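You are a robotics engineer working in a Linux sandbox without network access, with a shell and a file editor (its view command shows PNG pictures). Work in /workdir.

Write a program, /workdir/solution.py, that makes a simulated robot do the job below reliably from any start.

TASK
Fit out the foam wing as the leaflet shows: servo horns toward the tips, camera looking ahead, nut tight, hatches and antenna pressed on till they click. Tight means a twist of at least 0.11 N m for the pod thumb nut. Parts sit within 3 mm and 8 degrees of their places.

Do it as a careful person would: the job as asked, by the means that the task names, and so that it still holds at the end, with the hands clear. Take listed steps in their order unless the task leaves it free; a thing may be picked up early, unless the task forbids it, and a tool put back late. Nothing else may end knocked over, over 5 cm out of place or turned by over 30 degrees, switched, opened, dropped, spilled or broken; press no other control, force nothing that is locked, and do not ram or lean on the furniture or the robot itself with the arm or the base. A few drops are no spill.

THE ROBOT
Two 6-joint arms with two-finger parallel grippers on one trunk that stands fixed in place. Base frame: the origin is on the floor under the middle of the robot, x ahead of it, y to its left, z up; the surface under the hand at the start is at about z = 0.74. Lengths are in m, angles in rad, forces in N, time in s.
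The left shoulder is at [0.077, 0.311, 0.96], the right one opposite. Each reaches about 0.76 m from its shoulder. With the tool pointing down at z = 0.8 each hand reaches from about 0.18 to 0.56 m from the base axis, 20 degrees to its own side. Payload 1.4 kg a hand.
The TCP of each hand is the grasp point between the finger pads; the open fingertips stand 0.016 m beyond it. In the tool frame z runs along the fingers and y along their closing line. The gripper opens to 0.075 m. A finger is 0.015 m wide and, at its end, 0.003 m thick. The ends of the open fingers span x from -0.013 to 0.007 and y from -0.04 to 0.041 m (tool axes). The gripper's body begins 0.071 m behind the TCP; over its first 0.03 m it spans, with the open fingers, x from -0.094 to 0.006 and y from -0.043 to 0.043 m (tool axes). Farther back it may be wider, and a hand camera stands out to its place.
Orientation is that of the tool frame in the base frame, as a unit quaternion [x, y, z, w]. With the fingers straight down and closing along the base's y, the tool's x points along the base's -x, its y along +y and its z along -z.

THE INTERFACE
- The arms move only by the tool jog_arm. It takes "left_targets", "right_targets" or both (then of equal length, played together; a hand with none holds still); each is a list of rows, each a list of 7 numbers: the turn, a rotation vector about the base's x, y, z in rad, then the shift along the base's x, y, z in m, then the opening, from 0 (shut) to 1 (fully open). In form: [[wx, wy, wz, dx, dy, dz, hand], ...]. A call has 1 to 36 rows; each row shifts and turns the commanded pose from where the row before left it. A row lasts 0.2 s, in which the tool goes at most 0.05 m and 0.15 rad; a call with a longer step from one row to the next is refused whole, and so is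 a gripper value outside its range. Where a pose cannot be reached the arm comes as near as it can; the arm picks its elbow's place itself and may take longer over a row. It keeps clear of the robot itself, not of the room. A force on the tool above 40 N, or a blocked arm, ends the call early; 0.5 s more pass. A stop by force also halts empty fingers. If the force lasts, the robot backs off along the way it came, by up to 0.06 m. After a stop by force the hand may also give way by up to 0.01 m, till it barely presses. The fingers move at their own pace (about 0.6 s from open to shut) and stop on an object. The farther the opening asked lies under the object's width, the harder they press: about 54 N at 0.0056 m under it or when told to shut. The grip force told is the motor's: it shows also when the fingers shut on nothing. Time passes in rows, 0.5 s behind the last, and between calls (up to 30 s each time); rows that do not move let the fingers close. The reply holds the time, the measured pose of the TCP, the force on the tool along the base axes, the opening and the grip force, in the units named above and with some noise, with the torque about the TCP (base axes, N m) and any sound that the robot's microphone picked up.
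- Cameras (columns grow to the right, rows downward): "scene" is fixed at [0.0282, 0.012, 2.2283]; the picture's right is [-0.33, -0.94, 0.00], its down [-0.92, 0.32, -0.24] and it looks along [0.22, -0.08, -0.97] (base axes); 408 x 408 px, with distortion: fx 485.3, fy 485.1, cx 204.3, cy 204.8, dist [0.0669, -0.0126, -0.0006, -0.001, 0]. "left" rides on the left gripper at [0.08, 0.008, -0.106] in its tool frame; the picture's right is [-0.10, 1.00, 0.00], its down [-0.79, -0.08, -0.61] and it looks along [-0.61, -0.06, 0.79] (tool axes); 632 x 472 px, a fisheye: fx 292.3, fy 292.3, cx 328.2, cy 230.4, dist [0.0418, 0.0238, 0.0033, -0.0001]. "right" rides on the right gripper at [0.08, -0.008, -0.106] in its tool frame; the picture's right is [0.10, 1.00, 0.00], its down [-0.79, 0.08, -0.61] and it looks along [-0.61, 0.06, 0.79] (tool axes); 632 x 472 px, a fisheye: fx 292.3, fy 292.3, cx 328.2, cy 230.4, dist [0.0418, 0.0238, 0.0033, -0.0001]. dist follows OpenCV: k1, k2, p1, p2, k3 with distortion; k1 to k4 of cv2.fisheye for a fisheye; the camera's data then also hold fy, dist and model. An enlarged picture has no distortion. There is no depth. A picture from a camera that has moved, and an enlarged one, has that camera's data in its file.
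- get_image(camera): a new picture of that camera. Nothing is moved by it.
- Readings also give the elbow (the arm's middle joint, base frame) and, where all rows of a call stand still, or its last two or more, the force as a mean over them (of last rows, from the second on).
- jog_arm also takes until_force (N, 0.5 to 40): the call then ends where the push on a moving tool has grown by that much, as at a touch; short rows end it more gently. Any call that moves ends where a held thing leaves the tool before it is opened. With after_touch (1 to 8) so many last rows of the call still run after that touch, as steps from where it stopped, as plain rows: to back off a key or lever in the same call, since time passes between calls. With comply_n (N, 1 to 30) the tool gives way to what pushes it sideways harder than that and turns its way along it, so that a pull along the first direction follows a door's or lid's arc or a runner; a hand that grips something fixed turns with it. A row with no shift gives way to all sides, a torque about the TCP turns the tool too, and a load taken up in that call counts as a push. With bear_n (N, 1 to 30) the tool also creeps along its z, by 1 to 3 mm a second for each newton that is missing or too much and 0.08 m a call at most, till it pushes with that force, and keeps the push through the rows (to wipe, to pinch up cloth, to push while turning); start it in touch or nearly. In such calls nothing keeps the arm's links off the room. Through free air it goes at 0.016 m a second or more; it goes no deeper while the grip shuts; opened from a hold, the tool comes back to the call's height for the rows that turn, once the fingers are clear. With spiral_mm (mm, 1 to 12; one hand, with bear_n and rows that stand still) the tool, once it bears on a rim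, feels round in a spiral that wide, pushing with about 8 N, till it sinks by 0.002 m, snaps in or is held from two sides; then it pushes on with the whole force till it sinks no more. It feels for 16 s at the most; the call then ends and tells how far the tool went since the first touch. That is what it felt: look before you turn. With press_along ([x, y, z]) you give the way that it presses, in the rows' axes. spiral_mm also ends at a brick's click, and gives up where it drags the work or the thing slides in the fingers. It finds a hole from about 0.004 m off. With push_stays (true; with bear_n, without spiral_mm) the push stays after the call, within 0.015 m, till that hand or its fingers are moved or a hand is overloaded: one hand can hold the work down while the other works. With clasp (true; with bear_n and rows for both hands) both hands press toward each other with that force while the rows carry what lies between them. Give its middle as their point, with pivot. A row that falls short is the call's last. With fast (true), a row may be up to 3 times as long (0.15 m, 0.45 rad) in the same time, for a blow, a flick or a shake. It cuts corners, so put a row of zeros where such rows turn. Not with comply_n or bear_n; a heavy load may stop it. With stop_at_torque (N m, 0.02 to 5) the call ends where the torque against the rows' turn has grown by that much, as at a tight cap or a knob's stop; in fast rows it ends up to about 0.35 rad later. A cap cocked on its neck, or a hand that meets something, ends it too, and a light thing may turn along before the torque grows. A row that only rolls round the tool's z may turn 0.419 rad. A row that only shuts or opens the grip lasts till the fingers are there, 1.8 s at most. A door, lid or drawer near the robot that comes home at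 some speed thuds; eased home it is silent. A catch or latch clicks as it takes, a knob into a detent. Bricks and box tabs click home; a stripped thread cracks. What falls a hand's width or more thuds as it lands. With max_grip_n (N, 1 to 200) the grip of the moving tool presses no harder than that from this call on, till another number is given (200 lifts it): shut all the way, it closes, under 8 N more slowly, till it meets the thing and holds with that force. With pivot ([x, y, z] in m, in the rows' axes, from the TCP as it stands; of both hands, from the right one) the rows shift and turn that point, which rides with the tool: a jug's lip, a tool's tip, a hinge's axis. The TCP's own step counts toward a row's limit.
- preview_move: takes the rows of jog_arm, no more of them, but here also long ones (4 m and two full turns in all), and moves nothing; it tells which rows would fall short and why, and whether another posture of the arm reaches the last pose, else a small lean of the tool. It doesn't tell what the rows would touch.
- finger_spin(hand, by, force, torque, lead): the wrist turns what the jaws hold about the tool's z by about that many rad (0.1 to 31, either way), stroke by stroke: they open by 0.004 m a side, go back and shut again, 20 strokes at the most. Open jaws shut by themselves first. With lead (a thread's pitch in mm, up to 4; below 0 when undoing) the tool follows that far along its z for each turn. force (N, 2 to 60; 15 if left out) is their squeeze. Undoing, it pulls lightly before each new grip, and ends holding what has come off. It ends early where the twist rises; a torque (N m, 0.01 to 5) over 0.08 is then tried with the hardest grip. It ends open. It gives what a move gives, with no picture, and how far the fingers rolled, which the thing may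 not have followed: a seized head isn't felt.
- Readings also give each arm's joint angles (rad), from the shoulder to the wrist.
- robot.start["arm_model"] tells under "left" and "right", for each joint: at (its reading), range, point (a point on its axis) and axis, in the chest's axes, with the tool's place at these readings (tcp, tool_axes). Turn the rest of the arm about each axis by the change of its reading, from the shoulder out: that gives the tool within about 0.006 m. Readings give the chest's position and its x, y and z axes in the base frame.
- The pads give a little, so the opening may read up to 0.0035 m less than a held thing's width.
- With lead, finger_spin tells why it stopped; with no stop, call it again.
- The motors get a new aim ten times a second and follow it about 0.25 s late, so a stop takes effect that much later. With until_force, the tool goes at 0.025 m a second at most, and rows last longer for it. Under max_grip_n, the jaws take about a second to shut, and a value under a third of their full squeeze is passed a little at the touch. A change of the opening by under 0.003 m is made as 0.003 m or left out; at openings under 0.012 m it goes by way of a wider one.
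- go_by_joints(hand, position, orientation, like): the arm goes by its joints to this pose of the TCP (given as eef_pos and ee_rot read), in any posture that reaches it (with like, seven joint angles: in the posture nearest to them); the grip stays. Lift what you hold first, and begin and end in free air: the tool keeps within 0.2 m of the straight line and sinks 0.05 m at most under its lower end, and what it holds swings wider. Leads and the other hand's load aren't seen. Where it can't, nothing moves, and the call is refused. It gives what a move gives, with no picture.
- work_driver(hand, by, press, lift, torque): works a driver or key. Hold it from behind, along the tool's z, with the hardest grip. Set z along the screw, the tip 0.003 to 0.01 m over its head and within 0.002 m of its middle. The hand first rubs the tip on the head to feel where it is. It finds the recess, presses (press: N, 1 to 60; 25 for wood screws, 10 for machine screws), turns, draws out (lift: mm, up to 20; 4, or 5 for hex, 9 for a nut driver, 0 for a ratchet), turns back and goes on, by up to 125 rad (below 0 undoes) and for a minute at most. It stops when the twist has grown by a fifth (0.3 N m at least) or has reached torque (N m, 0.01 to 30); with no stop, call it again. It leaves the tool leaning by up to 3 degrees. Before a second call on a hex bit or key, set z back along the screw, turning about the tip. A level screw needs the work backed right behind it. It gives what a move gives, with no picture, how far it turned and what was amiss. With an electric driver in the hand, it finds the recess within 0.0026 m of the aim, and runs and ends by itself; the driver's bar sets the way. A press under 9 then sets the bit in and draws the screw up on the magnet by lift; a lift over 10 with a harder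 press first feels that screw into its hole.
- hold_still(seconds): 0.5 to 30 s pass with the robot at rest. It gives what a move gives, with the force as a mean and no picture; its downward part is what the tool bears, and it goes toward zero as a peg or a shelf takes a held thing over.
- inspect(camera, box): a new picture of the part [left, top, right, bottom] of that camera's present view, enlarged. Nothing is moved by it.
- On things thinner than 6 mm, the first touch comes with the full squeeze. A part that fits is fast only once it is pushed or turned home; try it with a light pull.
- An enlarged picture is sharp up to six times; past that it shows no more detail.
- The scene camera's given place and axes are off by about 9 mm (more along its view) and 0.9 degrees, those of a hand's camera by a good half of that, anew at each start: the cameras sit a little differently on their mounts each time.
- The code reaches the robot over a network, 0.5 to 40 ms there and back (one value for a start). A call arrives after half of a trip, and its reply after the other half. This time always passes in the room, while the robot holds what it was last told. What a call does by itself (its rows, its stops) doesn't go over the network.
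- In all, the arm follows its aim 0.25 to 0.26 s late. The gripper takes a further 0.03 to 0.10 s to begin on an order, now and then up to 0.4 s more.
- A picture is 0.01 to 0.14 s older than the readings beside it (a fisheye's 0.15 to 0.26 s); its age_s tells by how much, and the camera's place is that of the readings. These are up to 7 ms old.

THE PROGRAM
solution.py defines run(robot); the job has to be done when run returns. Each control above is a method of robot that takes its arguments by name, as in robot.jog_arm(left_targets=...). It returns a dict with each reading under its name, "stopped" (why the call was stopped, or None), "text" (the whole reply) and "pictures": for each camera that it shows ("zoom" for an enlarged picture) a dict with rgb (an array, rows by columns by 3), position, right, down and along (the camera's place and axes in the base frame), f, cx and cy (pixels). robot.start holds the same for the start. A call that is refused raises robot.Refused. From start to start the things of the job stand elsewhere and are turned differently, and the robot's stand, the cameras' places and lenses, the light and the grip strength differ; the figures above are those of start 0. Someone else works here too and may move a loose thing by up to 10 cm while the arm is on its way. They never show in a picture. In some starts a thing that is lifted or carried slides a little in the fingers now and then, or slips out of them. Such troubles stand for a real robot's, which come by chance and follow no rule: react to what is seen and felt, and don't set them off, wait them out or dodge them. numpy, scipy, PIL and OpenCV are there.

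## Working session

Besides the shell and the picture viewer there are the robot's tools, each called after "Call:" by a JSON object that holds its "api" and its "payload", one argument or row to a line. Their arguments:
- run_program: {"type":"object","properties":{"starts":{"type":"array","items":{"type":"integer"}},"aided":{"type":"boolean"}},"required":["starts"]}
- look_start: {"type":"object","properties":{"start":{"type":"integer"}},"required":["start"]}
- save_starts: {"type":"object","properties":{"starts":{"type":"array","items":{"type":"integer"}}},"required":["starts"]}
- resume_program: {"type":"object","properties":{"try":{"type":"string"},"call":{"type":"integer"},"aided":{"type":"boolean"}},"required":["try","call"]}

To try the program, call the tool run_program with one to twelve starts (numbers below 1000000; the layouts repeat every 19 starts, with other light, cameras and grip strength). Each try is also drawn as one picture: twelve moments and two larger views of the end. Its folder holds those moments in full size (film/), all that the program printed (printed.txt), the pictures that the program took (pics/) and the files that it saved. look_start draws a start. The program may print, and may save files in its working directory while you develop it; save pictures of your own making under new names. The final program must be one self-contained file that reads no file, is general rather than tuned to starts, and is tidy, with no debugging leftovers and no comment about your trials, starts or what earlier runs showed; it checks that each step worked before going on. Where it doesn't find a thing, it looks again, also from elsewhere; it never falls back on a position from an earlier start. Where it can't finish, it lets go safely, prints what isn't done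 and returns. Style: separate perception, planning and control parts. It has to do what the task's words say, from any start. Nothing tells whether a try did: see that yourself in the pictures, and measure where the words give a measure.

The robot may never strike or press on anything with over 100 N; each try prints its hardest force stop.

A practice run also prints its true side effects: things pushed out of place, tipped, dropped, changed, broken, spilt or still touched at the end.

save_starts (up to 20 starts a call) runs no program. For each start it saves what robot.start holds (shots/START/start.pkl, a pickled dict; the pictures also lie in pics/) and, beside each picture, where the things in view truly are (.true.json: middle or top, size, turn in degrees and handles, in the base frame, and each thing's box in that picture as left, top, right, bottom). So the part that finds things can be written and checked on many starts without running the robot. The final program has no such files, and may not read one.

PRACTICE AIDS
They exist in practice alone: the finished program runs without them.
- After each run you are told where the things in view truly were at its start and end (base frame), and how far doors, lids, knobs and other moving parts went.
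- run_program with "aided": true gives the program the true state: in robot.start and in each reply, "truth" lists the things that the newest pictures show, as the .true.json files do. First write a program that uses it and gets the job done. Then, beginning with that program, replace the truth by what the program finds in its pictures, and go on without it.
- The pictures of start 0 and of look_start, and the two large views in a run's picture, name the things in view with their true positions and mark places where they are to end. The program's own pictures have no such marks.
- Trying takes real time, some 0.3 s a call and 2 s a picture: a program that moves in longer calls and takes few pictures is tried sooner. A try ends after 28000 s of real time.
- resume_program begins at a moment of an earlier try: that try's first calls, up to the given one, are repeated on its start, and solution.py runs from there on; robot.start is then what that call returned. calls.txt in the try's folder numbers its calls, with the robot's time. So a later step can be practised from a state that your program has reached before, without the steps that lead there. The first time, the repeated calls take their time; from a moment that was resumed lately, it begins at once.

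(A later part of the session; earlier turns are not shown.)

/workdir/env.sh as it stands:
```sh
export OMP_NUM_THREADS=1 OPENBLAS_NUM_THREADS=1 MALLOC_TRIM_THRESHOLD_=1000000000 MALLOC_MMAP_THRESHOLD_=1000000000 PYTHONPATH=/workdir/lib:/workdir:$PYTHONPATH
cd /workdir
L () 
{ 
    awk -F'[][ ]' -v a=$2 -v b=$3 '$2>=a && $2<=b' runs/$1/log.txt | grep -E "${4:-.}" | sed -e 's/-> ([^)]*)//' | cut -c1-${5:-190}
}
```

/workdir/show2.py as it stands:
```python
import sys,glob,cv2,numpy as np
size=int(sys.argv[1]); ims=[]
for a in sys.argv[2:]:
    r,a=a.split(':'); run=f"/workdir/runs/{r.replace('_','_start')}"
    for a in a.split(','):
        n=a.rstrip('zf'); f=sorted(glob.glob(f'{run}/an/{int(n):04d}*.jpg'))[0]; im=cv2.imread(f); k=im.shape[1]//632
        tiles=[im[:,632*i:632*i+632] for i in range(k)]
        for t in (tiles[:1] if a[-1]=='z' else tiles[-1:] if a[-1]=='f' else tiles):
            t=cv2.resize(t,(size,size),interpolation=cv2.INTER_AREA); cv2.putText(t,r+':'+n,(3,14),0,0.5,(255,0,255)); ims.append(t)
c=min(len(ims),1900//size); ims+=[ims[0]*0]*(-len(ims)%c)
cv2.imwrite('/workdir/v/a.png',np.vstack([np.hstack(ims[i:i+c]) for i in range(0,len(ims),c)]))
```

```bash
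cd /workdir; source env.sh; L 026_start0 108 150 . 230
```

```text
[108 187s] R 4r (-0.6 -0.2 45.2)  F (-0.6 0.7 -0.5) w21.4    
[110 187s] look R wing (0.1 0.8 -0.5 | -0.0 -0.1 -0.0)
[110 187s] SEAT thumb nut True out 4.3 0.56 (0.0 -0.0 4.3 | 0.1 0.0 0.0) not in truth
[111 195s] R 28r (9.5 -3.4 -21.7)  F (-0.8 -0.2 0.2) w26.2    
[112 200s] L 14r (147.8 -428.9 -167.6)  F (0.3 0.1 0.2) w0.0    
[113 201s] L 4r (1.2 0.1 -19.3)  F (0.0 0.6 1.0) w0.0    
[114 202s] L 2r (0.3 -1.8 -6.5)  F (0.0 0.4 1.3) w0.0    
[115 203s] L 3r (-8.1 3.0 -10.6)  F (-0.7 0.2 0.5) w0.0    
[116 205s] L 8r (0.0 0.0 0.0)  F (-1.5 1.0 3.7) w0.0   {'bear_n': 6, 'push_stays': True} 
[118 205s] look R wing (-0.5 1.9 1.4 | -0.2 0.5 1.0)
[118 205s] SEAT thumb nut True out 2.7 0.51 (0.4 0.3 2.7 | -0.1 0.2 -0.0) not in truth
[119 209s] R 7r (-0.6 -2.3 -18.8)  F (0.3 0.2 0.1) w26.2    
[120 210s] R 1r (0.0 0.0 0.0)  F (0.0 -1.3 -0.3) w17.3    
[121 216s] R 26r (-10.5 2.6 -0.0)  F (0.2 -0.9 0.5) w17.3 Tz 0.05  {'stop_at_torque': 0.3} 
[122 217s] R 1r (0.0 0.0 0.0)  F (0.4 0.5 0.4) w26.2    
[123 223s] R 26r (4.7 6.8 8.0)  F (-1.4 -0.1 -0.2) w26.2    
[125 223s] look R wing (-5.3 0.3 0.6 | -0.1 0.1 -0.5)
[125 223s] SEAT thumb nut True out 2.0 0.49 (0.7 0.5 1.9 | -0.2 0.3 0.0) not in truth
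[126 231s] R 6r (10.6 -9.3 -8.2)  F (-2.4 -1.2 -0.1) w26.2    
[127 232s] R 1r (0.0 0.0 0.0)  F (0.3 -0.9 -0.1) w16.0    
[128 238s] R 26r (-9.1 -0.9 -0.0)  F (2.1 -1.1 0.9) w16.0 Tz 0.04  {'stop_at_torque': 0.3} 
[129 239s] R 1r (0.0 0.0 0.0)  F (-0.6 -0.1 0.0) w25.9    
[130 245s] R 26r (4.8 9.5 8.0)  F (2.5 0.5 -0.6) w25.9    
[132 245s] look R NO WING (0.0 -0.0 -0.2 | 0.0 -0.0 -0.0)
[132 245s] NOTE thumb nut: the nut does not show on the stud
[133 252s] L 4r (-0.0 0.0 49.6)  F (0.2 0.0 0.2) w0.0    
[134 253s] R 1r (0.0 0.0 0.0)  F (0.3 -0.4 0.5) w33.9    
[135 254s] R 4r (-0.4 -0.2 50.2)  F (-1.3 -0.4 -0.8) w33.9    
[137 254s] look R wing (-0.8 2.1 -2.2 | 0.2 -0.3 0.5)
[137 254s] SEAT thumb nut True out 3.5 0.53 (-0.1 -0.0 3.5 | -0.0 -0.1 -0.0) not in truth
[138 260s] L 14r (-146.8 430.0 166.1)  F (-0.1 -0.3 -0.9) w0.0    
[139 261s] R 1r (6.2 -11.1 -39.5)  F (-1.9 -0.5 -0.3) w25.9    
[140 266s] L 14r (160.3 -431.2 -167.1)  F (1.0 -0.7 0.6) w0.0    
[141 267s] L 5r (-2.4 1.2 -19.9)  F (-0.9 0.5 1.2) w0.0    
[142 268s] L 1r (1.4 0.3 -4.2)  F (-0.6 0.4 0.0) w0.0    
[143 268s] L 1r (1.3 -0.7 -3.3)  F (0.2 -0.7 0.2) w0.0    
[144 271s] L 8r (0.0 0.0 0.0)  F (0.5 -0.1 1.3) w0.0   {'bear_n': 6, 'push_stays': True} 
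[146 271s] look R wing (-1.5 7.9 1.1 | -0.0 0.3 1.9)
[146 271s] SEAT thumb nut True out 2.2 0.53 (0.1 0.1 2.2 | -0.1 0.1 -0.0) not in truth
[147 275s] R 7r (2.0 -10.7 -16.2)  F (0.2 -0.2 1.4) w25.9    
[148 276s] R 1r (0.0 0.0 0.0)  F (-0.5 -0.2 0.5) w0.0    
[148 276s] NOTE thumb nut: the fingers did not close on the nut
[149 277s] L 4r (-0.0 0.0 49.7)  F (-0.2 -0.4 0.3) w0.0    
[150 279s] R 4r (-0.4 -0.2 50.2)  F (0.1 0.1 -0.2) w0.0    
```

```bash
cd /workdir; source env.sh; L 026_start0 322 446 . 250
```

```text
[322 623s] R 4r (-1.0 -3.7 -9.2)  F (-4.1 0.0 0.5) w25.9    
[323 624s] R 1r (0.0 0.0 0.0)  F (-0.4 0.7 0.4) w16.0    
[323 624s] ===== nut 0.0 real 1627s cpu 160s mem 278
[324 632s] R 36r (-11.2 8.3 2.9)  F (-1.5 -0.5 0.5) w16.0 Tz 0.02  {'stop_at_torque': 0.15} 
[325 635s] R 13r (-0.7 5.8 0.1)  F (-1.5 -0.7 0.0) w16.0 Tz 0.02  {'stop_at_torque': 0.15} 
[326 636s] R 1r (0.0 0.0 0.0)  F (0.0 0.0 -0.2) w25.9    
[327 640s] R 18r (12.5 -13.0 5.1)  F (-2.7 0.2 0.3) w25.9    
[329 640s] look R wing (-0.4 0.2 -0.0 | -0.0 0.1 0.2)
[329 640s] SEAT thumb nut True out -0.2 0.54 (-0.0 -0.0 -0.2 | -0.0 -0.0 -0.0) not in truth
[330 643s] R 3r (0.9 -1.5 -8.2)  F (0.9 0.5 -0.3) w25.9    
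[331 644s] R 1r (0.0 0.0 0.0)  F (-1.4 0.8 -0.1) w16.0    
[331 644s] ===== nut -0.2 real 1699s cpu 162s mem 278
[332 652s] R 36r (-10.6 8.5 2.9)  F (0.7 0.3 -0.1) w16.0 Tz 0.01  {'stop_at_torque': 0.15} 
[333 655s] R 13r (-0.6 5.5 0.1)  F (-2.5 -1.7 0.3) w16.0 Tz 0.01  {'stop_at_torque': 0.15} 
[334 656s] R 1r (0.0 0.0 0.0)  F (0.3 -0.7 0.3) w25.9    
[335 660s] R 18r (10.3 -10.5 5.0)  F (-4.4 0.3 0.9) w25.9    
[337 660s] look R wing (-0.5 0.7 0.0 | 0.0 -0.2 -0.3)
[337 660s] SEAT thumb nut True out -0.5 0.54 (-0.0 -0.0 -0.5 | -0.1 -0.0 0.0) not in truth
[338 663s] R 3r (1.1 -4.2 -7.4)  F (0.6 -0.1 0.2) w25.9    
[339 664s] R 1r (0.0 0.0 0.0)  F (-1.9 -1.0 0.6) w16.0    
[339 664s] ===== nut -0.5 real 1767s cpu 164s mem 278
[340 672s] R 36r (-10.5 8.2 3.0)  F (1.9 0.6 0.3) w16.0 Tz -0.11  {'stop_at_torque': 0.15} stopped in row 34 (right hand): the torque grew by the amount asked; the commanded pose is now the measured one
[341 673s] R 9r (-1.6 4.0 0.4)  F (-1.0 0.2 1.9) w16.0 Tz 0.00  {'stop_at_torque': 0.15} stopped in row 3 (right hand): the torque grew by the amount asked; the commanded pose is now the measured one
[342 674s] R 1r (0.0 0.0 0.0)  F (0.1 0.0 -0.5) w25.9    
[343 675s] R 4r (-0.2 -0.1 45.4)  F (-1.6 -0.4 0.6) w25.9    
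[344 676s] L 3r (-0.1 0.1 44.7)  F (1.7 -1.1 0.5) w0.0    
[344 676s] ===== tail hatch real 1803s cpu 164s mem 278
[345 677s] L 4r (-0.1 0.0 49.7)  F (0.5 -0.1 0.0) w0.0    
[346 681s] L 16r (-241.0 496.9 124.4)  F (0.7 0.6 -0.1) w0.0    
[347 683s] R 5r (-187.4 -7.4 -17.5)  F (-1.2 -0.5 0.9) w74.6    
[348 683s] look R wing (4.2 1.4 0.7 | 0.0 -0.7 -0.4)
[349 685s] R 2r (-4.4 -2.9 -33.4)  F (0.4 0.6 0.2) w74.6    
[350 686s] R 3r (-1.5 -0.4 -12.6)  F (0.8 0.6 -0.8) w74.6    
[351 687s] R 2r (-0.1 -1.0 -7.0)  F (-0.6 0.4 0.6) w74.6    
[352 688s] R 1r (0.0 0.0 0.0)  F (0.9 0.6 1.5) w63.4    
[353 691s] R 12r (-102.7 45.2 0.7)  F (1.5 -0.3 1.8) w63.4    
[354 692s] R 1r (0.0 0.0 0.0)  F (0.5 -0.3 0.5) w74.9    
[355 693s] R 4r (-0.1 -0.1 45.7)  F (0.8 0.2 -0.3) w74.9    
[356 693s] look R wing (-2.8 0.1 -0.7 | -0.2 -0.1 0.6)
[356 693s] plan 0.6s tail hatch tail hatch 0.8 right tilt 0 head -3 open 63 short 0.0 > right tilt 0 head -1 open 58 short 0.0 tip (-1.0 0.0 6.2) w 54.0
[357 697s] R 9r (175.8 -327.5 8.3)  F (-2.6 0.5 -0.5) w63.0    
[359 697s] look R wing (0.7 1.9 0.4 | 1.1 -0.4 0.2)
[359 697s] locate 1.0s tail hatch True 0.64 (-1.7 0.9 2.2 | 0.0 0.0 0.1) up 1.00 oriented True
[360 701s] R 3r (1.2 -15.9 -42.5)  F (-0.8 -1.1 0.4) w63.0    
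[361 702s] R 2r (-1.0 -2.2 -9.8)  F (2.2 -1.0 0.4) w63.0    
[362 703s] R 2r (-2.3 0.3 -6.0)  F (0.3 -0.3 -0.2) w63.0    
[363 704s] R 1r (0.3 1.5 -0.4)  F (-0.4 -0.3 0.3) w63.0    
[364 705s] R 1r (0.0 0.0 0.0)  F (-0.7 0.0 0.1) w53.1    
[365 706s] R 4r (-0.1 0.0 45.2)  F (2.5 -0.2 -1.0) w53.1    
[366 709s] R 10r (-22.3 341.0 12.7)  F (-0.4 -0.1 0.7) w52.8  rel (1.4 -0.6 34.6 | 0.3 -0.8 -0.1)  
[368 709s] look R wing (-2.2 -1.3 -1.0 | -0.9 0.5 -0.2) load 0.71 (-0.4 0.3 2.4 | -0.2 0.9 -0.0) rel (-0.9 -1.9 31.1 | -0.5 0.6 -0.2) TRUE (57.0 -1.0 68.0) yaw 0 tilt 1 z [59, 77]
[368 709s] ===== over tail hatch real 1868s cpu 170s mem 278
[369 712s] R 4r (0.7 1.7 -17.3)  F (3.2 1.9 -0.2) w52.8  rel (-0.2 -0.9 12.4 | -0.2 0.4 -0.3)  
[371 712s] look R wing (0.1 -0.1 -0.3 | -0.0 -0.1 0.1) load 0.74 (0.1 -0.0 -0.0 | -0.0 -0.0 -0.0) rel (-0.1 -1.0 12.1 | -0.2 0.2 -0.2) TRUE (57.0 -1.0 47.0) yaw 0 tilt 1 z [38, 56]
[372 714s] R 3r (0.1 1.1 -3.1)  F (0.3 0.2 0.4) w52.8  rel (-0.8 -0.2 9.4 | -0.2 0.1 -0.0)  
[374 714s] look R wing (0.1 -1.0 0.2 | -0.0 0.0 -0.1) load 0.74 (0.0 -0.0 0.0 | -0.0 -0.0 0.0) rel (-0.7 -1.1 9.5 | -0.3 0.2 -0.1) TRUE (58.0 -1.0 46.0) yaw 0 tilt 1 z [38, 55]
[375 716s] R 3r (0.7 1.2 -3.1)  F (-0.3 -0.4 -0.5) w52.8  rel (-0.3 -0.5 7.2 | -0.3 0.2 -0.1)  
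[376 717s] R 3r (0.3 0.6 -4.2)  F (-1.1 -0.3 0.5) w52.8  rel (0.9 0.6 2.9 | -0.1 0.2 -0.1)  
[377 735s] R 8r (0.0 0.0 0.0)  F (0.0 -0.3 7.0) w52.8  rel (1.1 1.7 -2.4 | 0.3 -1.2 -1.0) {'bear_n': 30, 'spiral_mm': 3} the right tool went since the first touch: [-0.0004, 0.0001, -0.0005]
[379 735s] look R wing (0.0 -1.2 2.3 | -0.0 0.7 -0.1) load 0.72 (0.0 -0.2 -0.8 | 0.1 0.9 0.0) rel (0.4 0.2 0.7 | 0.1 0.5 -1.2) TRUE (58.0 0.0 35.0) yaw -1 tilt 1 z [26, 43]
[380 737s] R 1r (0.0 0.0 0.0)  F (2.0 -1.4 6.0) w57.9    
[381 739s] R 4r (-0.1 -0.0 45.3)  F (0.7 0.3 0.1) w57.9    
[383 739s] look R wing (-0.4 1.0 -2.8 | 0.0 -0.7 -0.1)
[383 739s] SEAT tail hatch True out 1.3 0.76 (0.2 -0.3 0.6 | 0.7 0.8 0.5) TRUE (59.0 0.0 36.0) yaw 1 tilt 0 z [28, 44]
[384 742s] R 4r (10.0 1.2 14.5)  F (1.6 0.1 0.0) w0.0    
[386 742s] look R wing (-0.7 -0.3 -0.0 | -0.1 0.2 0.0)
[387 745s] R 5r (-0.7 -0.3 -20.1)  F (0.5 0.2 -0.1) w0.0    
[388 746s] R 2r (0.4 0.1 -6.7)  F (-2.5 -0.7 0.6) w0.0    
[389 747s] R 1r (0.4 1.6 -3.2)  F (-0.4 -0.3 3.0) w0.0    
[390 749s] R 8r (0.0 0.0 0.0)  F (-1.1 -0.3 20.0) w0.0   {'bear_n': 30} heard: snap
[391 750s] R 4r (-0.2 -0.1 45.2)  F (0.3 0.3 0.9) w0.0    
[392 751s] R 1r (0.0 0.0 0.0)  F (0.4 0.4 1.0) w44.5    
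[394 751s] look R wing (1.6 -4.0 -0.1 | -0.1 -0.1 0.0)
[394 751s] SEAT tail hatch True out -0.4 0.77 (0.4 0.8 -1.7 | 1.4 1.1 0.9) TRUE (59.0 0.0 35.0) yaw 1 tilt 0 z [27, 43]
[395 755s] R 1r (-2.4 6.1 22.3)  F (-1.1 -1.6 0.2) w0.0    
[397 755s] look R wing (0.3 0.3 -0.1 | 0.0 -0.0 -0.0)
[398 758s] R 3r (0.9 -0.8 -11.5)  F (-2.6 -0.3 0.3) w0.0    
[399 758s] R 2r (0.5 0.2 -7.1)  F (-1.2 -0.8 -0.1) w0.0    
[400 759s] R 2r (-1.2 -1.7 -7.1)  F (0.1 -0.3 2.1) w0.0    
[401 762s] R 8r (0.0 0.0 0.0)  F (-1.3 -1.2 20.0) w0.0   {'bear_n': 30} 
[402 763s] R 4r (-0.2 -0.1 45.2)  F (-0.8 1.2 2.7) w0.0    
[403 764s] R 1r (0.0 0.0 0.0)  F (0.2 -0.7 2.4) w44.8    
[405 764s] look R wing (3.6 -7.4 0.4 | -0.1 -0.0 -0.1)
[405 764s] SEAT tail hatch True out 0.2 0.67 (0.5 0.7 -1.4 | 2.6 0.7 0.6) TRUE (59.0 0.0 35.0) yaw 1 tilt 0 z [27, 43]
[406 768s] R 1r (0.0 0.0 0.0)  F (-0.6 -0.6 1.7) w52.8    
[407 769s] R 4r (-0.2 -0.1 50.2)  F (0.5 -0.6 -1.1) w52.8    
[407 769s] plan 0.7s tail hatch tail hatch 0.9 right tilt 3 head 0 open 63 short 0.0 > right tilt 0 head -0 open 58 short 0.0 tip (-1.0 0.0 6.2) w 54.0
[408 771s] R 4r (-4.0 7.9 2.7)  F (1.4 1.5 -0.2) w62.7    
[410 771s] look R wing (0.3 -0.4 0.1 | 0.1 0.0 0.1)
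[410 771s] SEAT tail hatch True out -1.0 0.67 (0.8 0.3 -1.4 | -0.5 -0.4 0.0) TRUE (59.0 0.0 35.0) yaw 0 tilt 0 z [27, 43]
[411 775s] R 3r (0.3 1.3 -40.9)  F (-2.4 -1.3 -0.5) w62.7    
[412 776s] R 3r (-1.2 -0.9 -15.0)  F (0.6 0.3 1.4) w62.7    
[413 777s] R 2r (-1.1 0.6 -6.6)  F (0.1 -0.2 0.0) w62.7    
[414 777s] R 1r (1.2 0.4 1.7)  F (0.1 0.3 -0.2) w62.7    
[415 778s] R 1r (0.8 0.8 2.9)  F (0.1 -0.1 -1.1) w62.7    
[416 780s] R 1r (0.0 0.0 0.0)  F (-0.3 -0.3 -0.2) w53.1    
[417 781s] R 4r (-0.2 -0.1 45.3)  F (-0.1 -0.1 -1.8) w53.1  rel (1.3 0.1 37.3 | -0.5 -0.1 0.1)  
[418 782s] R 1r (-1.2 -0.3 -10.4)  F (-0.7 0.0 -1.0) w53.1  rel (1.2 0.7 30.1 | 0.1 -0.4 0.0)  
[420 782s] look R wing (0.9 -0.3 -32.6 | -0.4 -0.1 -0.1) load 0.73 (1.1 0.2 -1.3 | -0.2 0.1 -0.1) rel (1.0 0.6 -1.2 | -0.1 -0.3 0.1) TRUE (59.0 1.0 67.0) yaw 1 tilt 0 z [59, 75]
[420 782s] ===== over tail hatch real 2067s cpu 188s mem 278
[421 787s] R 4r (-1.1 -0.6 15.2)  F (1.1 0.7 -1.8) w53.1  rel (-0.9 -1.1 11.4 | -0.3 0.0 0.0)  
[423 787s] look R wing (2.1 0.5 -12.4 | 0.1 -0.3 -0.0) load 0.74 (0.0 -0.0 -0.1 | -0.0 0.2 -0.0) rel (1.2 -0.6 -1.0 | -0.2 -0.1 0.1) TRUE (60.0 0.0 79.0) yaw 1 tilt 0 z [71, 88]
[424 790s] R 3r (-1.3 0.6 10.0)  F (-0.2 -0.4 -1.7) w53.1  rel (-0.6 0.4 8.4 | -0.3 -0.2 0.2)  
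[426 790s] look R wing (1.5 -0.1 -9.6 | 0.0 -0.0 0.0) load 0.74 (-0.0 0.0 0.1 | 0.0 -0.1 0.0) rel (0.9 0.3 -1.3 | -0.2 -0.3 0.2) TRUE (60.0 1.0 89.0) yaw 1 tilt 0 z [81, 97]
[427 793s] R 3r (-1.0 -0.4 7.9)  F (-0.5 0.0 -1.1) w53.1  rel (0.1 0.3 5.4 | -0.2 -0.1 0.1)  
[428 794s] R 3r (-0.1 -0.3 -2.4)  F (0.7 0.1 -1.6) w53.1  rel (1.4 1.0 5.7 | -0.1 -0.3 0.1)  
[429 815s] R 8r (0.0 0.0 0.0)  F (-1.3 -1.0 5.8) w53.1  rel (2.5 0.0 -56.0 | 0.2 -1.4 0.5) {'bear_n': 30, 'spiral_mm': 3} the right tool went since the first touch: [0.0005, 0.0003, -0.0002]
[431 815s] look R NO WING (-0.0 0.1 21.5 | 0.1 0.3 0.0) load 0.00 (0.0 0.0 -0.0 | 0.0 0.0 0.0) rel (2.4 0.1 -34.5 | 0.3 -1.2 0.5) TRUE (59.0 0.0 35.0) yaw 0 tilt 0 z [27, 43]
[432 819s] R 2r (-0.1 -0.0 20.1)  F (-1.2 -1.7 -1.1) w53.1  rel (-0.1 0.6 -33.1 | 0.2 -0.7 0.7)  
[433 821s] R 6r (-0.0 -0.7 60.4)  F (1.3 0.3 -1.2) w53.1  rel (2.2 -0.4 33.1 | -0.2 -0.2 -0.7)  
[435 821s] look R NO WING (-0.0 0.0 14.8 | 0.1 0.2 0.0) load 0.74 (-0.2 0.1 -0.2 | 0.4 0.7 0.1) rel (2.0 -0.4 48.1 | -0.5 0.8 -0.8) TRUE (60.0 0.0 102.0) yaw 1 tilt 1 z [93, 111]
[435 821s] ===== over tail hatch real 2190s cpu 201s mem 278
[436 831s] R 4r (-98.0 -12.9 122.4)  F (1.2 0.5 -0.4) w53.1    
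[438 831s] look R NO WING (-0.0 0.0 15.2 | 0.1 0.2 0.0) load 0.72 (0.0 0.0 0.1 | 0.1 -0.1 0.1)  
[439 843s] R 13r (24.1 56.1 -14.1)  F (-2.0 -1.0 -1.7) w53.1    
[441 843s] look R NO WING (-0.0 0.0 3.1 | 0.0 0.0 0.0) load 0.78 (0.1 -0.1 -0.7 | -0.1 0.6 -0.3)  
[442 857s] R 25r (38.5 -73.2 -0.1)  F (-0.4 0.0 -1.6) w53.1    
[444 857s] look R NO WING (-0.0 0.0 0.4 | 0.0 0.0 0.0) load 0.71 (-0.2 -0.0 0.5 | 0.3 -0.2 0.1)  
[444 857s] NOTE tail hatch: the wing is not to be found
[445 870s] R 14r (-110.7 141.8 -167.6)  F (8.5 -12.3 32.4) w54.1    heard: pop
[445 870s] NOTE tail hatch: the right arm did not arrive: it fell short
[446 872s] R 3r (-21.1 74.2 -74.6)  F (0.3 -2.6 4.0) w54.1    stops so far: 1, the hardest at 52 N stopped in row 2 (right hand): the force on the tool passed its limit at 52 N (the readings are from after the stop); the commanded pose is now the mea
[446 872s] NOTE tail hatch: the right arm did not arrive: stopped in row 2 (right hand): the force on the tool passed its limit at 52 N (the readings are from after the stop); the commanded pose is now the measured one
```

```bash
cd /workdir; source env.sh; ls runs/026_start0 | head -30; cat runs/026_start0/printed.txt | tail -8 | cut -c1-400; ls runs/026_start0/*.txt runs/026_start0/*.json 2>/dev/null; for s in 6 13; do echo "## $s"; grep -E "heard|torque grew|=====" runs/026_start$s/log.txt | cut -c1-150 | sed -e 's/-> ([^)]*)//' | tail -22; done
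```

```text
an
calls.txt
cp
film
film.png
log.txt
obs
pics
printed.txt
solution.py
CRASH )
                                                                ~~^^^^^^^^^^^^^^^^^^
  File "/workdir/lib/devrun.py", line 21, in _
    if time.time()-T0>ST.get('cap',3600): raise SystemError('time cap')
                                          ^^^^^^^^^^^^^^^^^^^^^^^^^^^^^
SystemError: time cap

runs/026_start0/calls.txt
runs/026_start0/log.txt
runs/026_start0/printed.txt
## 6
[20 49s] ===== video transmitter real 101s cpu 38s mem 246
[58 112s] ===== motor pod real 211s cpu 54s mem 246
[94 160s] ===== thumb nut real 283s cpu 68s mem 246
[106 184s] ===== over thumb nut real 319s cpu 77s mem 246
[318 550s] ===== nut 1.3 real 1287s cpu 144s mem 246
[325 566s] ===== nut 1.1 real 1345s cpu 146s mem 246
[333 594s] ===== nut 1.0 real 1437s cpu 149s mem 246
[341 620s] ===== nut 0.5 real 1529s cpu 150s mem 246
[349 646s] ===== nut -0.2 real 1625s cpu 152s mem 246
[357 673s] ===== nut -0.4 real 1727s cpu 154s mem 246
[358 681s] R 36r (-6.3 -5.4 -0.1)  F (0.2 -1.2 -1.9) w17.0 Tz -0.05  {'stop_at_torque': 0.15} stopped in row 35 (right hand): th
[359 682s] R 9r (-2.2 -0.8 0.0)  F (0.2 0.2 1.2) w17.0 Tz 0.05  {'stop_at_torque': 0.15} stopped in row 3 (right hand): the torq
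[362 685s] ===== tail hatch real 1764s cpu 155s mem 246
[385 717s] ===== over tail hatch real 1826s cpu 163s mem 246
[407 762s] R 8r (0.0 0.0 0.0)  F (-0.7 -0.1 20.8) w0.0   {'bear_n': 30} heard: snap
[436 798s] ===== over tail hatch real 2033s cpu 181s mem 246
[451 836s] ===== over tail hatch real 2159s cpu 196s mem 291
[461 884s] R 14r (-58.6 101.6 -161.5)  F (4.1 -1.3 21.6) w53.5    heard: pop
[466 894s] ===== nose hatch real 2332s cpu 226s mem 291
[474 909s] ===== antenna real 2377s cpu 233s mem 291
## 13
[16 33s] ===== video transmitter real 74s cpu 30s mem 251
[53 91s] ===== motor pod real 183s cpu 47s mem 273
[91 139s] ===== thumb nut real 271s cpu 62s mem 273
[103 165s] ===== over thumb nut real 307s cpu 71s mem 273
[208 364s] ===== nut 1.3 real 803s cpu 119s mem 273
[216 390s] ===== nut 0.9 real 895s cpu 121s mem 273
[224 417s] ===== nut 0.6 real 985s cpu 123s mem 273
[232 444s] ===== nut 0.1 real 1082s cpu 125s mem 273
[240 470s] ===== nut -0.2 real 1194s cpu 127s mem 273
[248 497s] ===== nut -0.6 real 1305s cpu 129s mem 273
[256 524s] ===== nut -1.0 real 1411s cpu 131s mem 273
[264 551s] ===== nut -1.4 real 1517s cpu 133s mem 273
[272 579s] ===== nut -1.8 real 1626s cpu 137s mem 273
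[280 609s] ===== nut -2.2 real 1752s cpu 142s mem 273
[288 636s] ===== nut -2.6 real 1855s cpu 144s mem 273
[296 663s] ===== nut -2.6 real 1964s cpu 146s mem 273
[298 678s] R 36r (6.1 3.5 -0.7)  F (0.8 0.0 -0.6) w17.1 Tz -0.03  {'stop_at_torque': 0.15} stopped in row 22 (right hand): the 
[299 680s] R 9r (0.4 -2.0 -0.3)  F (-0.5 -0.1 -1.0) w17.1 Tz 0.01  {'stop_at_torque': 0.15} stopped in row 5 (right hand): the 
[302 684s] ===== tail hatch real 2046s cpu 147s mem 273
[326 716s] ===== over tail hatch real 2107s cpu 153s mem 273
[348 757s] R 8r (0.0 0.0 0.0)  F (-1.6 -1.3 19.8) w0.0   {'bear_n': 30} heard: snap
[380 802s] ===== over tail hatch real 2327s cpu 173s mem 273
```

```bash
cd /workdir; source env.sh; python3 show2.py 500 026_0:110z,110f,118z,118f,146z,146f >/dev/null; echo ok
```

```text
ok
```

View /workdir/v/a.png

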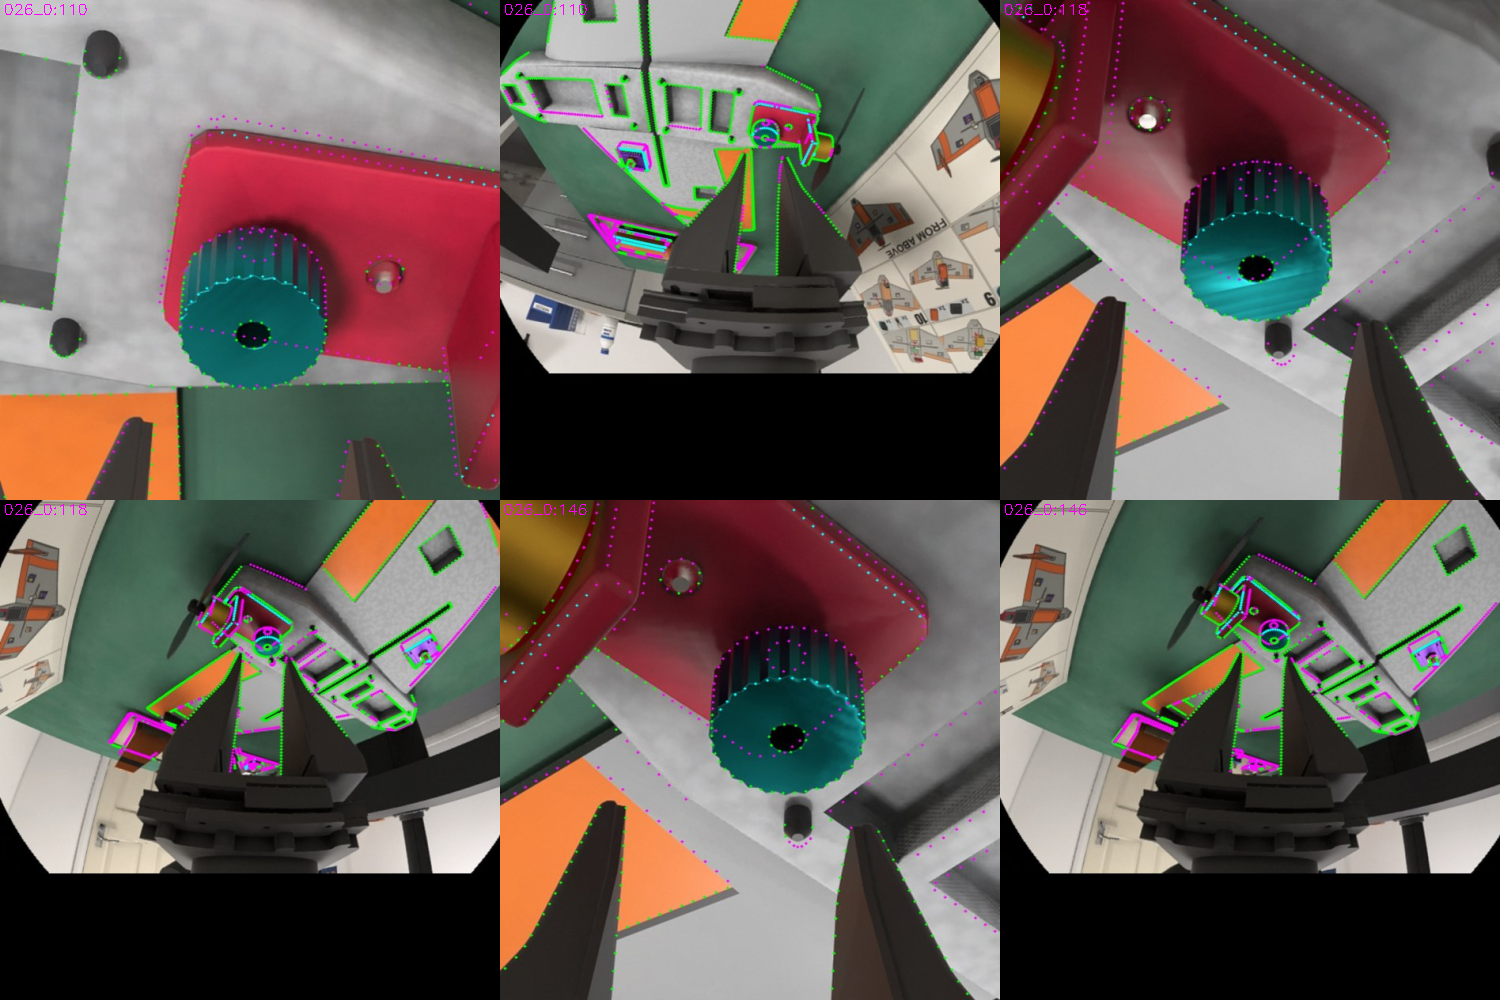

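```bash
cd /workdir; cat src/g_scene.py
```

```text
# ======================================================================================
# Perception: what is known of the scene
# ======================================================================================


@dataclass(eq=False)
class Part:
    name: str                   # of its kind
    bearer: str = None          # a hand, or the wing or tray that it lies on or near; None while it is not found
    frame: np.ndarray = None    # its pose in the bearer's frame
    score: float = 0.0          # how well it has been seen where it is
    seat: Seat = None           # where it has been put in
    lost_at: np.ndarray = None  # where it was last known to be
    taken_from: np.ndarray = None   # where it lay before it was picked up
    gripped: np.ndarray = None      # its pose in the tool's frame when it was picked up
    blank: list = field(default_factory=list)       # the directions of its faces that showed no lettering
    oriented: bool = False      # whether it is known which face has the lettering
    clicked: bool = False       # whether it was heard to click home
    askew: bool = False         # whether it has to be taken out of its seat again

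    @property
    def kind(self):
        return KINDS[self.name]

    @property
    def lies(self):
        return self.bearer is not None and self.bearer not in HANDS


def camera_pose(shot):
    left, _, right = np.linalg.svd(np.array([shot["right"], shot["down"], shot["along"]], float).T)
    return pose(np.array(shot["position"]) * 1000, left @ right)


def tool_pose(reply, hand):
    return pose(np.array(reply[f"{hand}_eef_pos"]) * 1000, Rotation.from_quat(reply[f"{hand}_ee_rot"]).as_matrix())


PADS = shift(0, 0, TIP - 4)                     # where the fingers pinch a part
IN_PLANE = np.array([1, 0, 1, 0, 1, 0])         # the ways in which a part can slip between them
SLIPS = [np.array([x, 0, z, 0, angle * DEG, 0]) for x, z in ((0, 0), (0, 5), (-5, 0), (5, 0))
         for angle in (0, -12, 12, -25, 25, -40, 40)]


def slipped(frame, slip):
    return PADS @ from_step(slip) @ inv(PADS) @ frame


def slip_between(frame, other):
    """The slip that takes a held part nearest to another pose in the tool's frame."""
    return as_step(inv(PADS) @ other @ inv(frame) @ PADS) * IN_PLANE


def held_doubt(frame, slide, swing):
    """The covariance of a held part's pose, to which the pads leave little freedom across them."""
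    carry = adjoint(inv(frame) @ PADS)
    return carry @ spread((slide, 0.6, slide), (0.6, swing, 0.6)) @ carry.T


def nearest_symmetry(kind, frame, other):
    """The turn of a part in one pose that brings it nearest to another pose."""
    return min(kind.symmetries, key=lambda symmetry: gap(frame @ symmetry, other)[1])


def misfit(kind, seat, frame):
    """How a part with this pose in the wing lies off its seat, as a step in the wing's axes."""
    home = seat.frame @ nearest_symmetry(kind, seat.frame, frame)
    foot = np.r_[0, 0, 0 if frame[2, 2] > 0 else kind.shape.high[2]]
    return np.r_[apply(frame, foot) - apply(home, foot), rotvec(frame @ inv(home))]


def standing_out(part, points):
    """How far some points of a part in a seat lie over their places."""
    home = part.seat.frame @ nearest_symmetry(part.kind, part.seat.frame, part.frame)
    return (apply(part.frame, points) - apply(home, points))[:, 2]


def ways_to_sit(kind, seat, home):
    """The (pose, covariance) in which a part may be found in its seat, and then stuck on the way there."""
    low, high = kind.shape.low, kind.shape.high
    if seat.fit == "thread":
        yield from ((shift(0, 0, height) @ home, spread((0.2, 0.2, 3), 0.3)) for height in (0.5, 4))
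        return
    yield home, resting_doubt(kind, home, 0.6, 1, 2, 2)
    stuck = [shift(0, 0, share * seat.rim) @ home for share in (0.5, 1)]
    for foot, axis in (((low[0], 0, 0), -Y), ((high[0], 0, 0), Y), ((0, low[1], 0), X), ((0, high[1], 0), -X)):
        angles = np.minimum(np.array([1, 0.5]) * seat.rim / np.abs(np.cross(axis, Z) @ (high - low)), 0.5)
        stuck += [home @ shift(*foot) @ turn(axis, angle) @ shift(*-np.array(foot)) for angle in angles]
    yield from ((frame, resting_doubt(kind, frame, 1.5, 2, 2, 4)) for frame in stuck)


class Scene:
    """Where the wing, the trays, the leaflet and the parts are."""

    def __init__(self, calibration, nominal_mounts):
        self.calibration, self.nominal_mounts = calibration, nominal_mounts
        self.parts = [Part(seat.kind) for seat in SEATS]
        self.balance = {}
        self.leaflet = None
        self.wing_seen = False      # whether the latest view bore out the wing's place

    @property
    def wing(self):
        return self.calibration.place("wing")

    def where(self, part, wing=None):
        """The pose of a lying part, with the wing where it is or in the given pose."""
        return (wing if wing is not None and part.bearer == "wing" else self.calibration.place(part.bearer)) @ part.frame

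    def lay(self, part, frame):
        """Notes that a part lies in this pose."""
        middle = apply(frame, part.kind.shape.middle)
        on_wing = self.floor(middle) > TABLE + TRAY_FLOOR or not self.trays()
        part.bearer = "wing" if on_wing else min(self.trays(), key=lambda pair: gap(pair[1], frame)[0])[0].name
        part.frame = inv(self.calibration.place(part.bearer)) @ frame

    def lose(self, part, point):
        part.bearer, part.seat, part.score, part.lost_at = None, None, 0.0, point

    def load(self, hand):
        return next((part for part in self.parts if part.bearer == hand), None)

    def occupant(self, seat):
        return next((part for part in self.parts if part.seat is seat), None)

    def lying(self, *left_out, wing=None):
        """The (shape, pose) of the parts that lie about or sit in the wing."""
        return [(part.kind.shape, self.where(part, wing)) for part in self.parts if part.lies and part not in left_out]

    def trays(self):
        return [(tray, self.calibration.place(tray.name)) for tray in TRAYS.values() if tray.name in self.calibration.known]

    def furniture(self, wing=None):
        """The (shape, pose) of all that is not a part."""
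        things = [(SHELF, np.eye(4))] + [(tray.body, frame) for tray, frame in self.trays()]
        things += [(WING_BODY, self.wing if wing is None else wing)] if "wing" in self.calibration.known else []
        return things + ([(LEAFLET, self.leaflet)] if self.leaflet is not None else [])

    def floor(self, point):
        """The height of what a part near this point would lie on."""
        for _, frame in self.trays():
            if np.all(np.abs(apply(inv(frame), point)[:2]) < TRAY.high[:2]):
                return TABLE + TRAY_FLOOR
        above = apply(inv(self.wing), (*point[:2], TABLE + 100))
        return TABLE + 100 - min(WING_BODY.entries(above, -Z[None]).min(), 100)

    def blockers(self, point, radius, *left_out):
        return [(shape, frame, 1) for shape, frame in self.lying(*left_out)
                if np.linalg.norm(apply(frame, shape.middle) - point) < radius + shape.extent]

    def observe(self, hand, shots, opening, others):
        """Makes a view of a hand's pictures and corrects the calibration by the wing and the trays in it.
        `others` are the (shape, pose) of the other arm."""
        read = camera_pose(shots[-1]) @ inv(self.nominal_mounts[hand])
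        self.calibration.travel(hand, read)
        camera = self.calibration.camera(hand, read)
        blockers = [(fingers(round(opening)), inv(self.calibration.mounts[hand]), 1)]
        blockers += [(shape, inv(camera) @ frame, 3) for shape, frame in others if (inv(camera) @ frame)[2, 3] > 60]
        view = View([Picture(shot, self.balance.get(hand, (1, 1, 1))) for shot in shots], camera, blockers, hand, read)
        if part := self.load(hand):
            self.follow_load(view, part)
        self.wing_seen = "wing" in self.calibration.known and self.register(view, "wing", WING)
        for tray, frame in self.trays():
            if np.linalg.norm((frame - view.camera)[:2, 3]) < 270:      # from farther off, its rim is too fine
                self.register(view, tray.name, TRAY)
        return view

    def register(self, view, name, shape):
        """Fits the wing or a tray about where it is thought to be; tells whether it is there."""
        frame = self.calibration.place(name)
        doubt = 4 * self.calibration.doubt(view.hand, view.read, frame, name) + spread(1, 0.3)
        error = math.sqrt(np.trace(doubt[:3, :3]) + np.trace(doubt[3:, 3:]) * 100 ** 2)
        blockers = self.blockers(frame[:3, 3], shape.extent)
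        fit = view.fit(shape, frame, doubt, [reach for reach in (12, 6) if reach < 1.5 * error] + [3, 1.5, 1], blockers)
        for offset in ((0, 0, 0), (14, 0, 0), (-14, 0, 0), (0, 14, 0), (0, -14, 0), (0, 0, 12), (0, 0, -12)):
            if fit.seen > 200 and fit.support < 0.64:
                wider = doubt + spread((8, 8, 3), (0.5, 0.5, 3))
                other = view.fit(shape, frame @ shift(*offset), wider, (12, 6, 3, 1.5, 1), blockers, frame)
                fit = other if other.seen > 200 and other.support > fit.support + 0.05 else fit
        if fit.seen < 120 or fit.support < 0.6:
            return False
        self.calibration.learn(view.hand, view.read, name, inv(view.camera) @ fit.frame, fit.information)
        view.camera = self.calibration.camera(view.hand, view.read)
        return True

    def find_anew(self, view, name, side=0):
        """Searches a view for the wing, or for a tray on one side of it, without regard to where it was."""
        shape = WING if name == "wing" else TRAY
        frame, _ = search_wing(view) if name == "wing" else search_tray(view, self.wing, side)
        fit = view.fit(shape, frame, spread(20, 5), (18, 12, 6, 3, 1.5), self.blockers(frame[:3, 3], shape.extent))
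        if fit.seen < 500 or fit.support < 0.6:
            return False
        if name not in self.calibration.known:
            self.calibration.put(name, fit.frame)
        self.calibration.learn(view.hand, view.read, name, inv(view.camera) @ fit.frame, fit.information)
        view.camera = self.calibration.camera(view.hand, view.read)
        self.wing_seen |= name == "wing"
        return True

    def follow_load(self, view, part):
        """Measures how a hand holds its part."""
        mount = self.calibration.mount(view.hand)
        blockers = view.blockers + [(WING_BODY, inv(view.camera) @ self.wing, -1)]

        def fit_from(slip, slide, swing, reaches):
            guess = slipped(part.gripped, slip_between(part.gripped, part.frame) + slip)
            return fit_shape(view.pictures, part.kind.shape, inv(mount) @ guess, held_doubt(guess, slide, swing), reaches, blockers)

        fit = fit_from(np.zeros(6), *((0.4, 0.7) if part.kind.thin else (1.5, 3)), (2.5, 1.2, 0.7))
        if fit.support < part.score - 0.08 and not part.kind.thin:
            other = max((fit_from(slip, 3, 8, (4, 2.5, 1.2, 0.7)) for slip in SLIPS), key=lambda fit: fit.support)
            fit = other if other.support > fit.support + 0.05 else fit
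        part.score = fit.support
        if fit.support > 0.4:
            part.frame = mount @ fit.frame
        view.blockers.append((part.kind.shape, inv(mount) @ part.frame, 1.5))

    def watch_load(self, view, part, tool):
        """Measures from the side how far a thin part in the other hand has slipped; tells whether it showed."""
        view = View(view.pictures, view.camera, [entry for entry in view.blockers if entry[0] is not part.kind.shape])
        blockers = self.blockers(tool[:3, 3], 120) + [(WING_BODY, self.wing, -1)]
        best = Fit(None, None)
        for slip in SLIPS:
            guess = slipped(part.frame, slip)
            fit = view.fit(part.kind.shape, tool @ guess, held_doubt(guess, 3, 6), (5, 3, 1.5, 0.8), blockers)
            best = fit if fit.support > best.support + 0.03 else best
            if best.support > 0.75:
                break
        if best.support < 0.5:
            return False
        part.frame = slipped(part.frame, slip_between(part.frame, inv(tool) @ best.frame))
        return True

    def locate(self, view, part, slack=16):
        """Finds a lying part anew near where it is thought to be; tells whether it is there."""
        kind, before = part.kind, self.where(part)
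        point = apply(before, kind.spot)
        rest = view.behind(self.lying(part, *[other for other in self.parts if not other.seat]))
        score, frame = settle_on_edges(rest, kind, grounded(kind, before, self.floor(point), view.camera[:3, 3]))
        if score < max(CERTAIN, part.score - 0.03) or not part.oriented:
            other = identify(rest, kind, point, self.floor(point), slack, thorough=True)
            score, frame = other if other[0] > score + 0.02 else (score, frame)
        if score < LIKELY:
            return False
        self.take_in(part, score, frame)
        self.read_lettering(view, part)
        return True

    def review(self, view, part):
        """Corrects the poses of the loose parts around a part."""
        for other in self.parts:
            if other.lies and other is not part and not other.seat and gap(self.where(other), self.where(part))[0] < 130:
                frame, seen = self.where(other), view.behind(self.lying(other))
                if seen.colours(apply(frame, other.kind.shape.corners)[None])[1].mean() > 0.7:
                    score, frame = settle_on_edges(seen, other.kind, frame)
                    if score > SURE:
                        self.lay(other, frame)

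    def take_in(self, part, score, frame):
        """Notes a part's pose.  Of the poses that look alike, it keeps the one that it has had, if any."""
        kind = part.kind
        alike = [frame @ a @ b for a in kind.lookalikes for b in kind.symmetries] if part.lies else []
        same = [other for other in alike if max(gap(other, self.where(part)) * np.array([1, 60])) < 15]
        if same:
            frame = min(same, key=lambda other: gap(other, self.where(part))[1])
        else:
            part.blank, part.oriented = [], False
        part.score = score
        self.lay(part, frame)

    def read_lettering(self, view, part):
        """Tells from a close view which of the poses that look alike is the true one, as far as it shows."""
        if part.oriented or not part.kind.lettering:
            part.oriented = True
            return
        frames = [self.where(part) @ other for other in part.kind.lookalikes]
        view = view.behind(self.lying(part))
        contrasts = [lettering_contrast(view, part.kind, frame) for frame in frames]
        part.blank += [frame[:3, 2] for frame, contrast in zip(frames, contrasts) if contrast is not None and contrast < PRINT]
        printed = [frame for frame, contrast in zip(frames, contrasts) if contrast is not None and contrast >= PRINT]
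        left = printed or [frame for frame in frames if all(frame[:3, 2] @ other < 0.8 for other in part.blank)] or frames[:1]
        self.lay(part, max(left, key=lambda frame: frame[2, 2]))
        part.oriented = len(left) == 1

    def check_seat(self, view, part):
        """Measures how a part lies at its seat; tells whether it is there."""
        kind, seat = part.kind, part.seat
        home = self.wing @ seat.frame @ nearest_symmetry(kind, seat.frame, part.frame)
        blockers, best, lead = self.blockers(home[:3, 3], 80, part) + [(WING_BODY, self.wing, -1.0)], None, 0.0
        for number, (guess, doubt) in enumerate(ways_to_sit(kind, seat, home)):
            fit = view.fit(kind.shape, guess, doubt, (2.5, 1.5, 0.8), blockers)
            if fit.support > lead and fit.seen > 20:
                best, lead = fit, fit.support + (0.03 if number else 0.1)
            if lead > 0.9:
                break
        if best is None or best.support < 0.4 or colour_score(view, kind, best.frame) < 0.1:
            return False
        part.frame, part.score = inv(self.wing) @ best.frame, best.support
        return True

    def search(self, view, parts, around):
        """Looks for parts in a view: in the trays' holders first, then wherever their colours show,
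        beginning near the point `around`."""
        for tray, place in self.trays():
            for name, frame in tray.holders:
                part = min((part for part in parts if part.name == name), key=lambda part: part.score, default=None)
                if part and all(gap(other, place @ frame)[0] > 12 for _, other in self.lying()):
                    score, found = settle_on_edges(view, part.kind, place @ frame, self.blockers(place[:3, 3], 200))
                    if gap(found, place @ frame)[0] < 6 and score + 0.15 > max(LIKELY, part.score):
                        self.take_in(part, score + 0.15, found)
        grid = table_grid(TABLE + 14, 2.0)
        features, shown = top_view(view, TABLE + 14, 2.0)
        shown &= table_outline((features, shown))
        favour = 1 / (1 + (np.linalg.norm(grid[..., :2] - around[:2], axis=-1) / 220) ** 4)
        for part in sorted(parts, key=lambda part: part.kind.colour in ("black", "white", "gold")):
            if part.score > SURE:
                continue
            rest = view.behind(self.lying(part, *[other for other in self.parts if other.score < SURE and not other.seat])
                               + ([(LEAFLET, self.leaflet)] if self.leaflet is not None else []))
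            lookalikes = rest.behind(self.lookalikes(part.kind.colour))
            top = features, shown & lookalikes.unblocked(apply(inv(view.camera), grid))
            for spot in colour_spots(top, 2.0, part.kind, favour, 4):
                point = np.r_[spot, TABLE + 14]
                score, frame = identify(rest, part.kind, point, self.floor(point), max(9, 0.2 * part.kind.spot_size[2]))
                if score > max(LIKELY, part.score):
                    self.take_in(part, score, frame)
                if part.score > SURE:
                    break

    def lookalikes(self, colour):
        """The (shape, pose) of the furniture that shows this colour itself."""
        labels = [(TRAY_LABEL, frame) for _, frame in self.trays()] if colour == "white" else []
        return labels + ([(WING_BODY, self.wing)] if colour in ("white", "black", "orange") else [])
```

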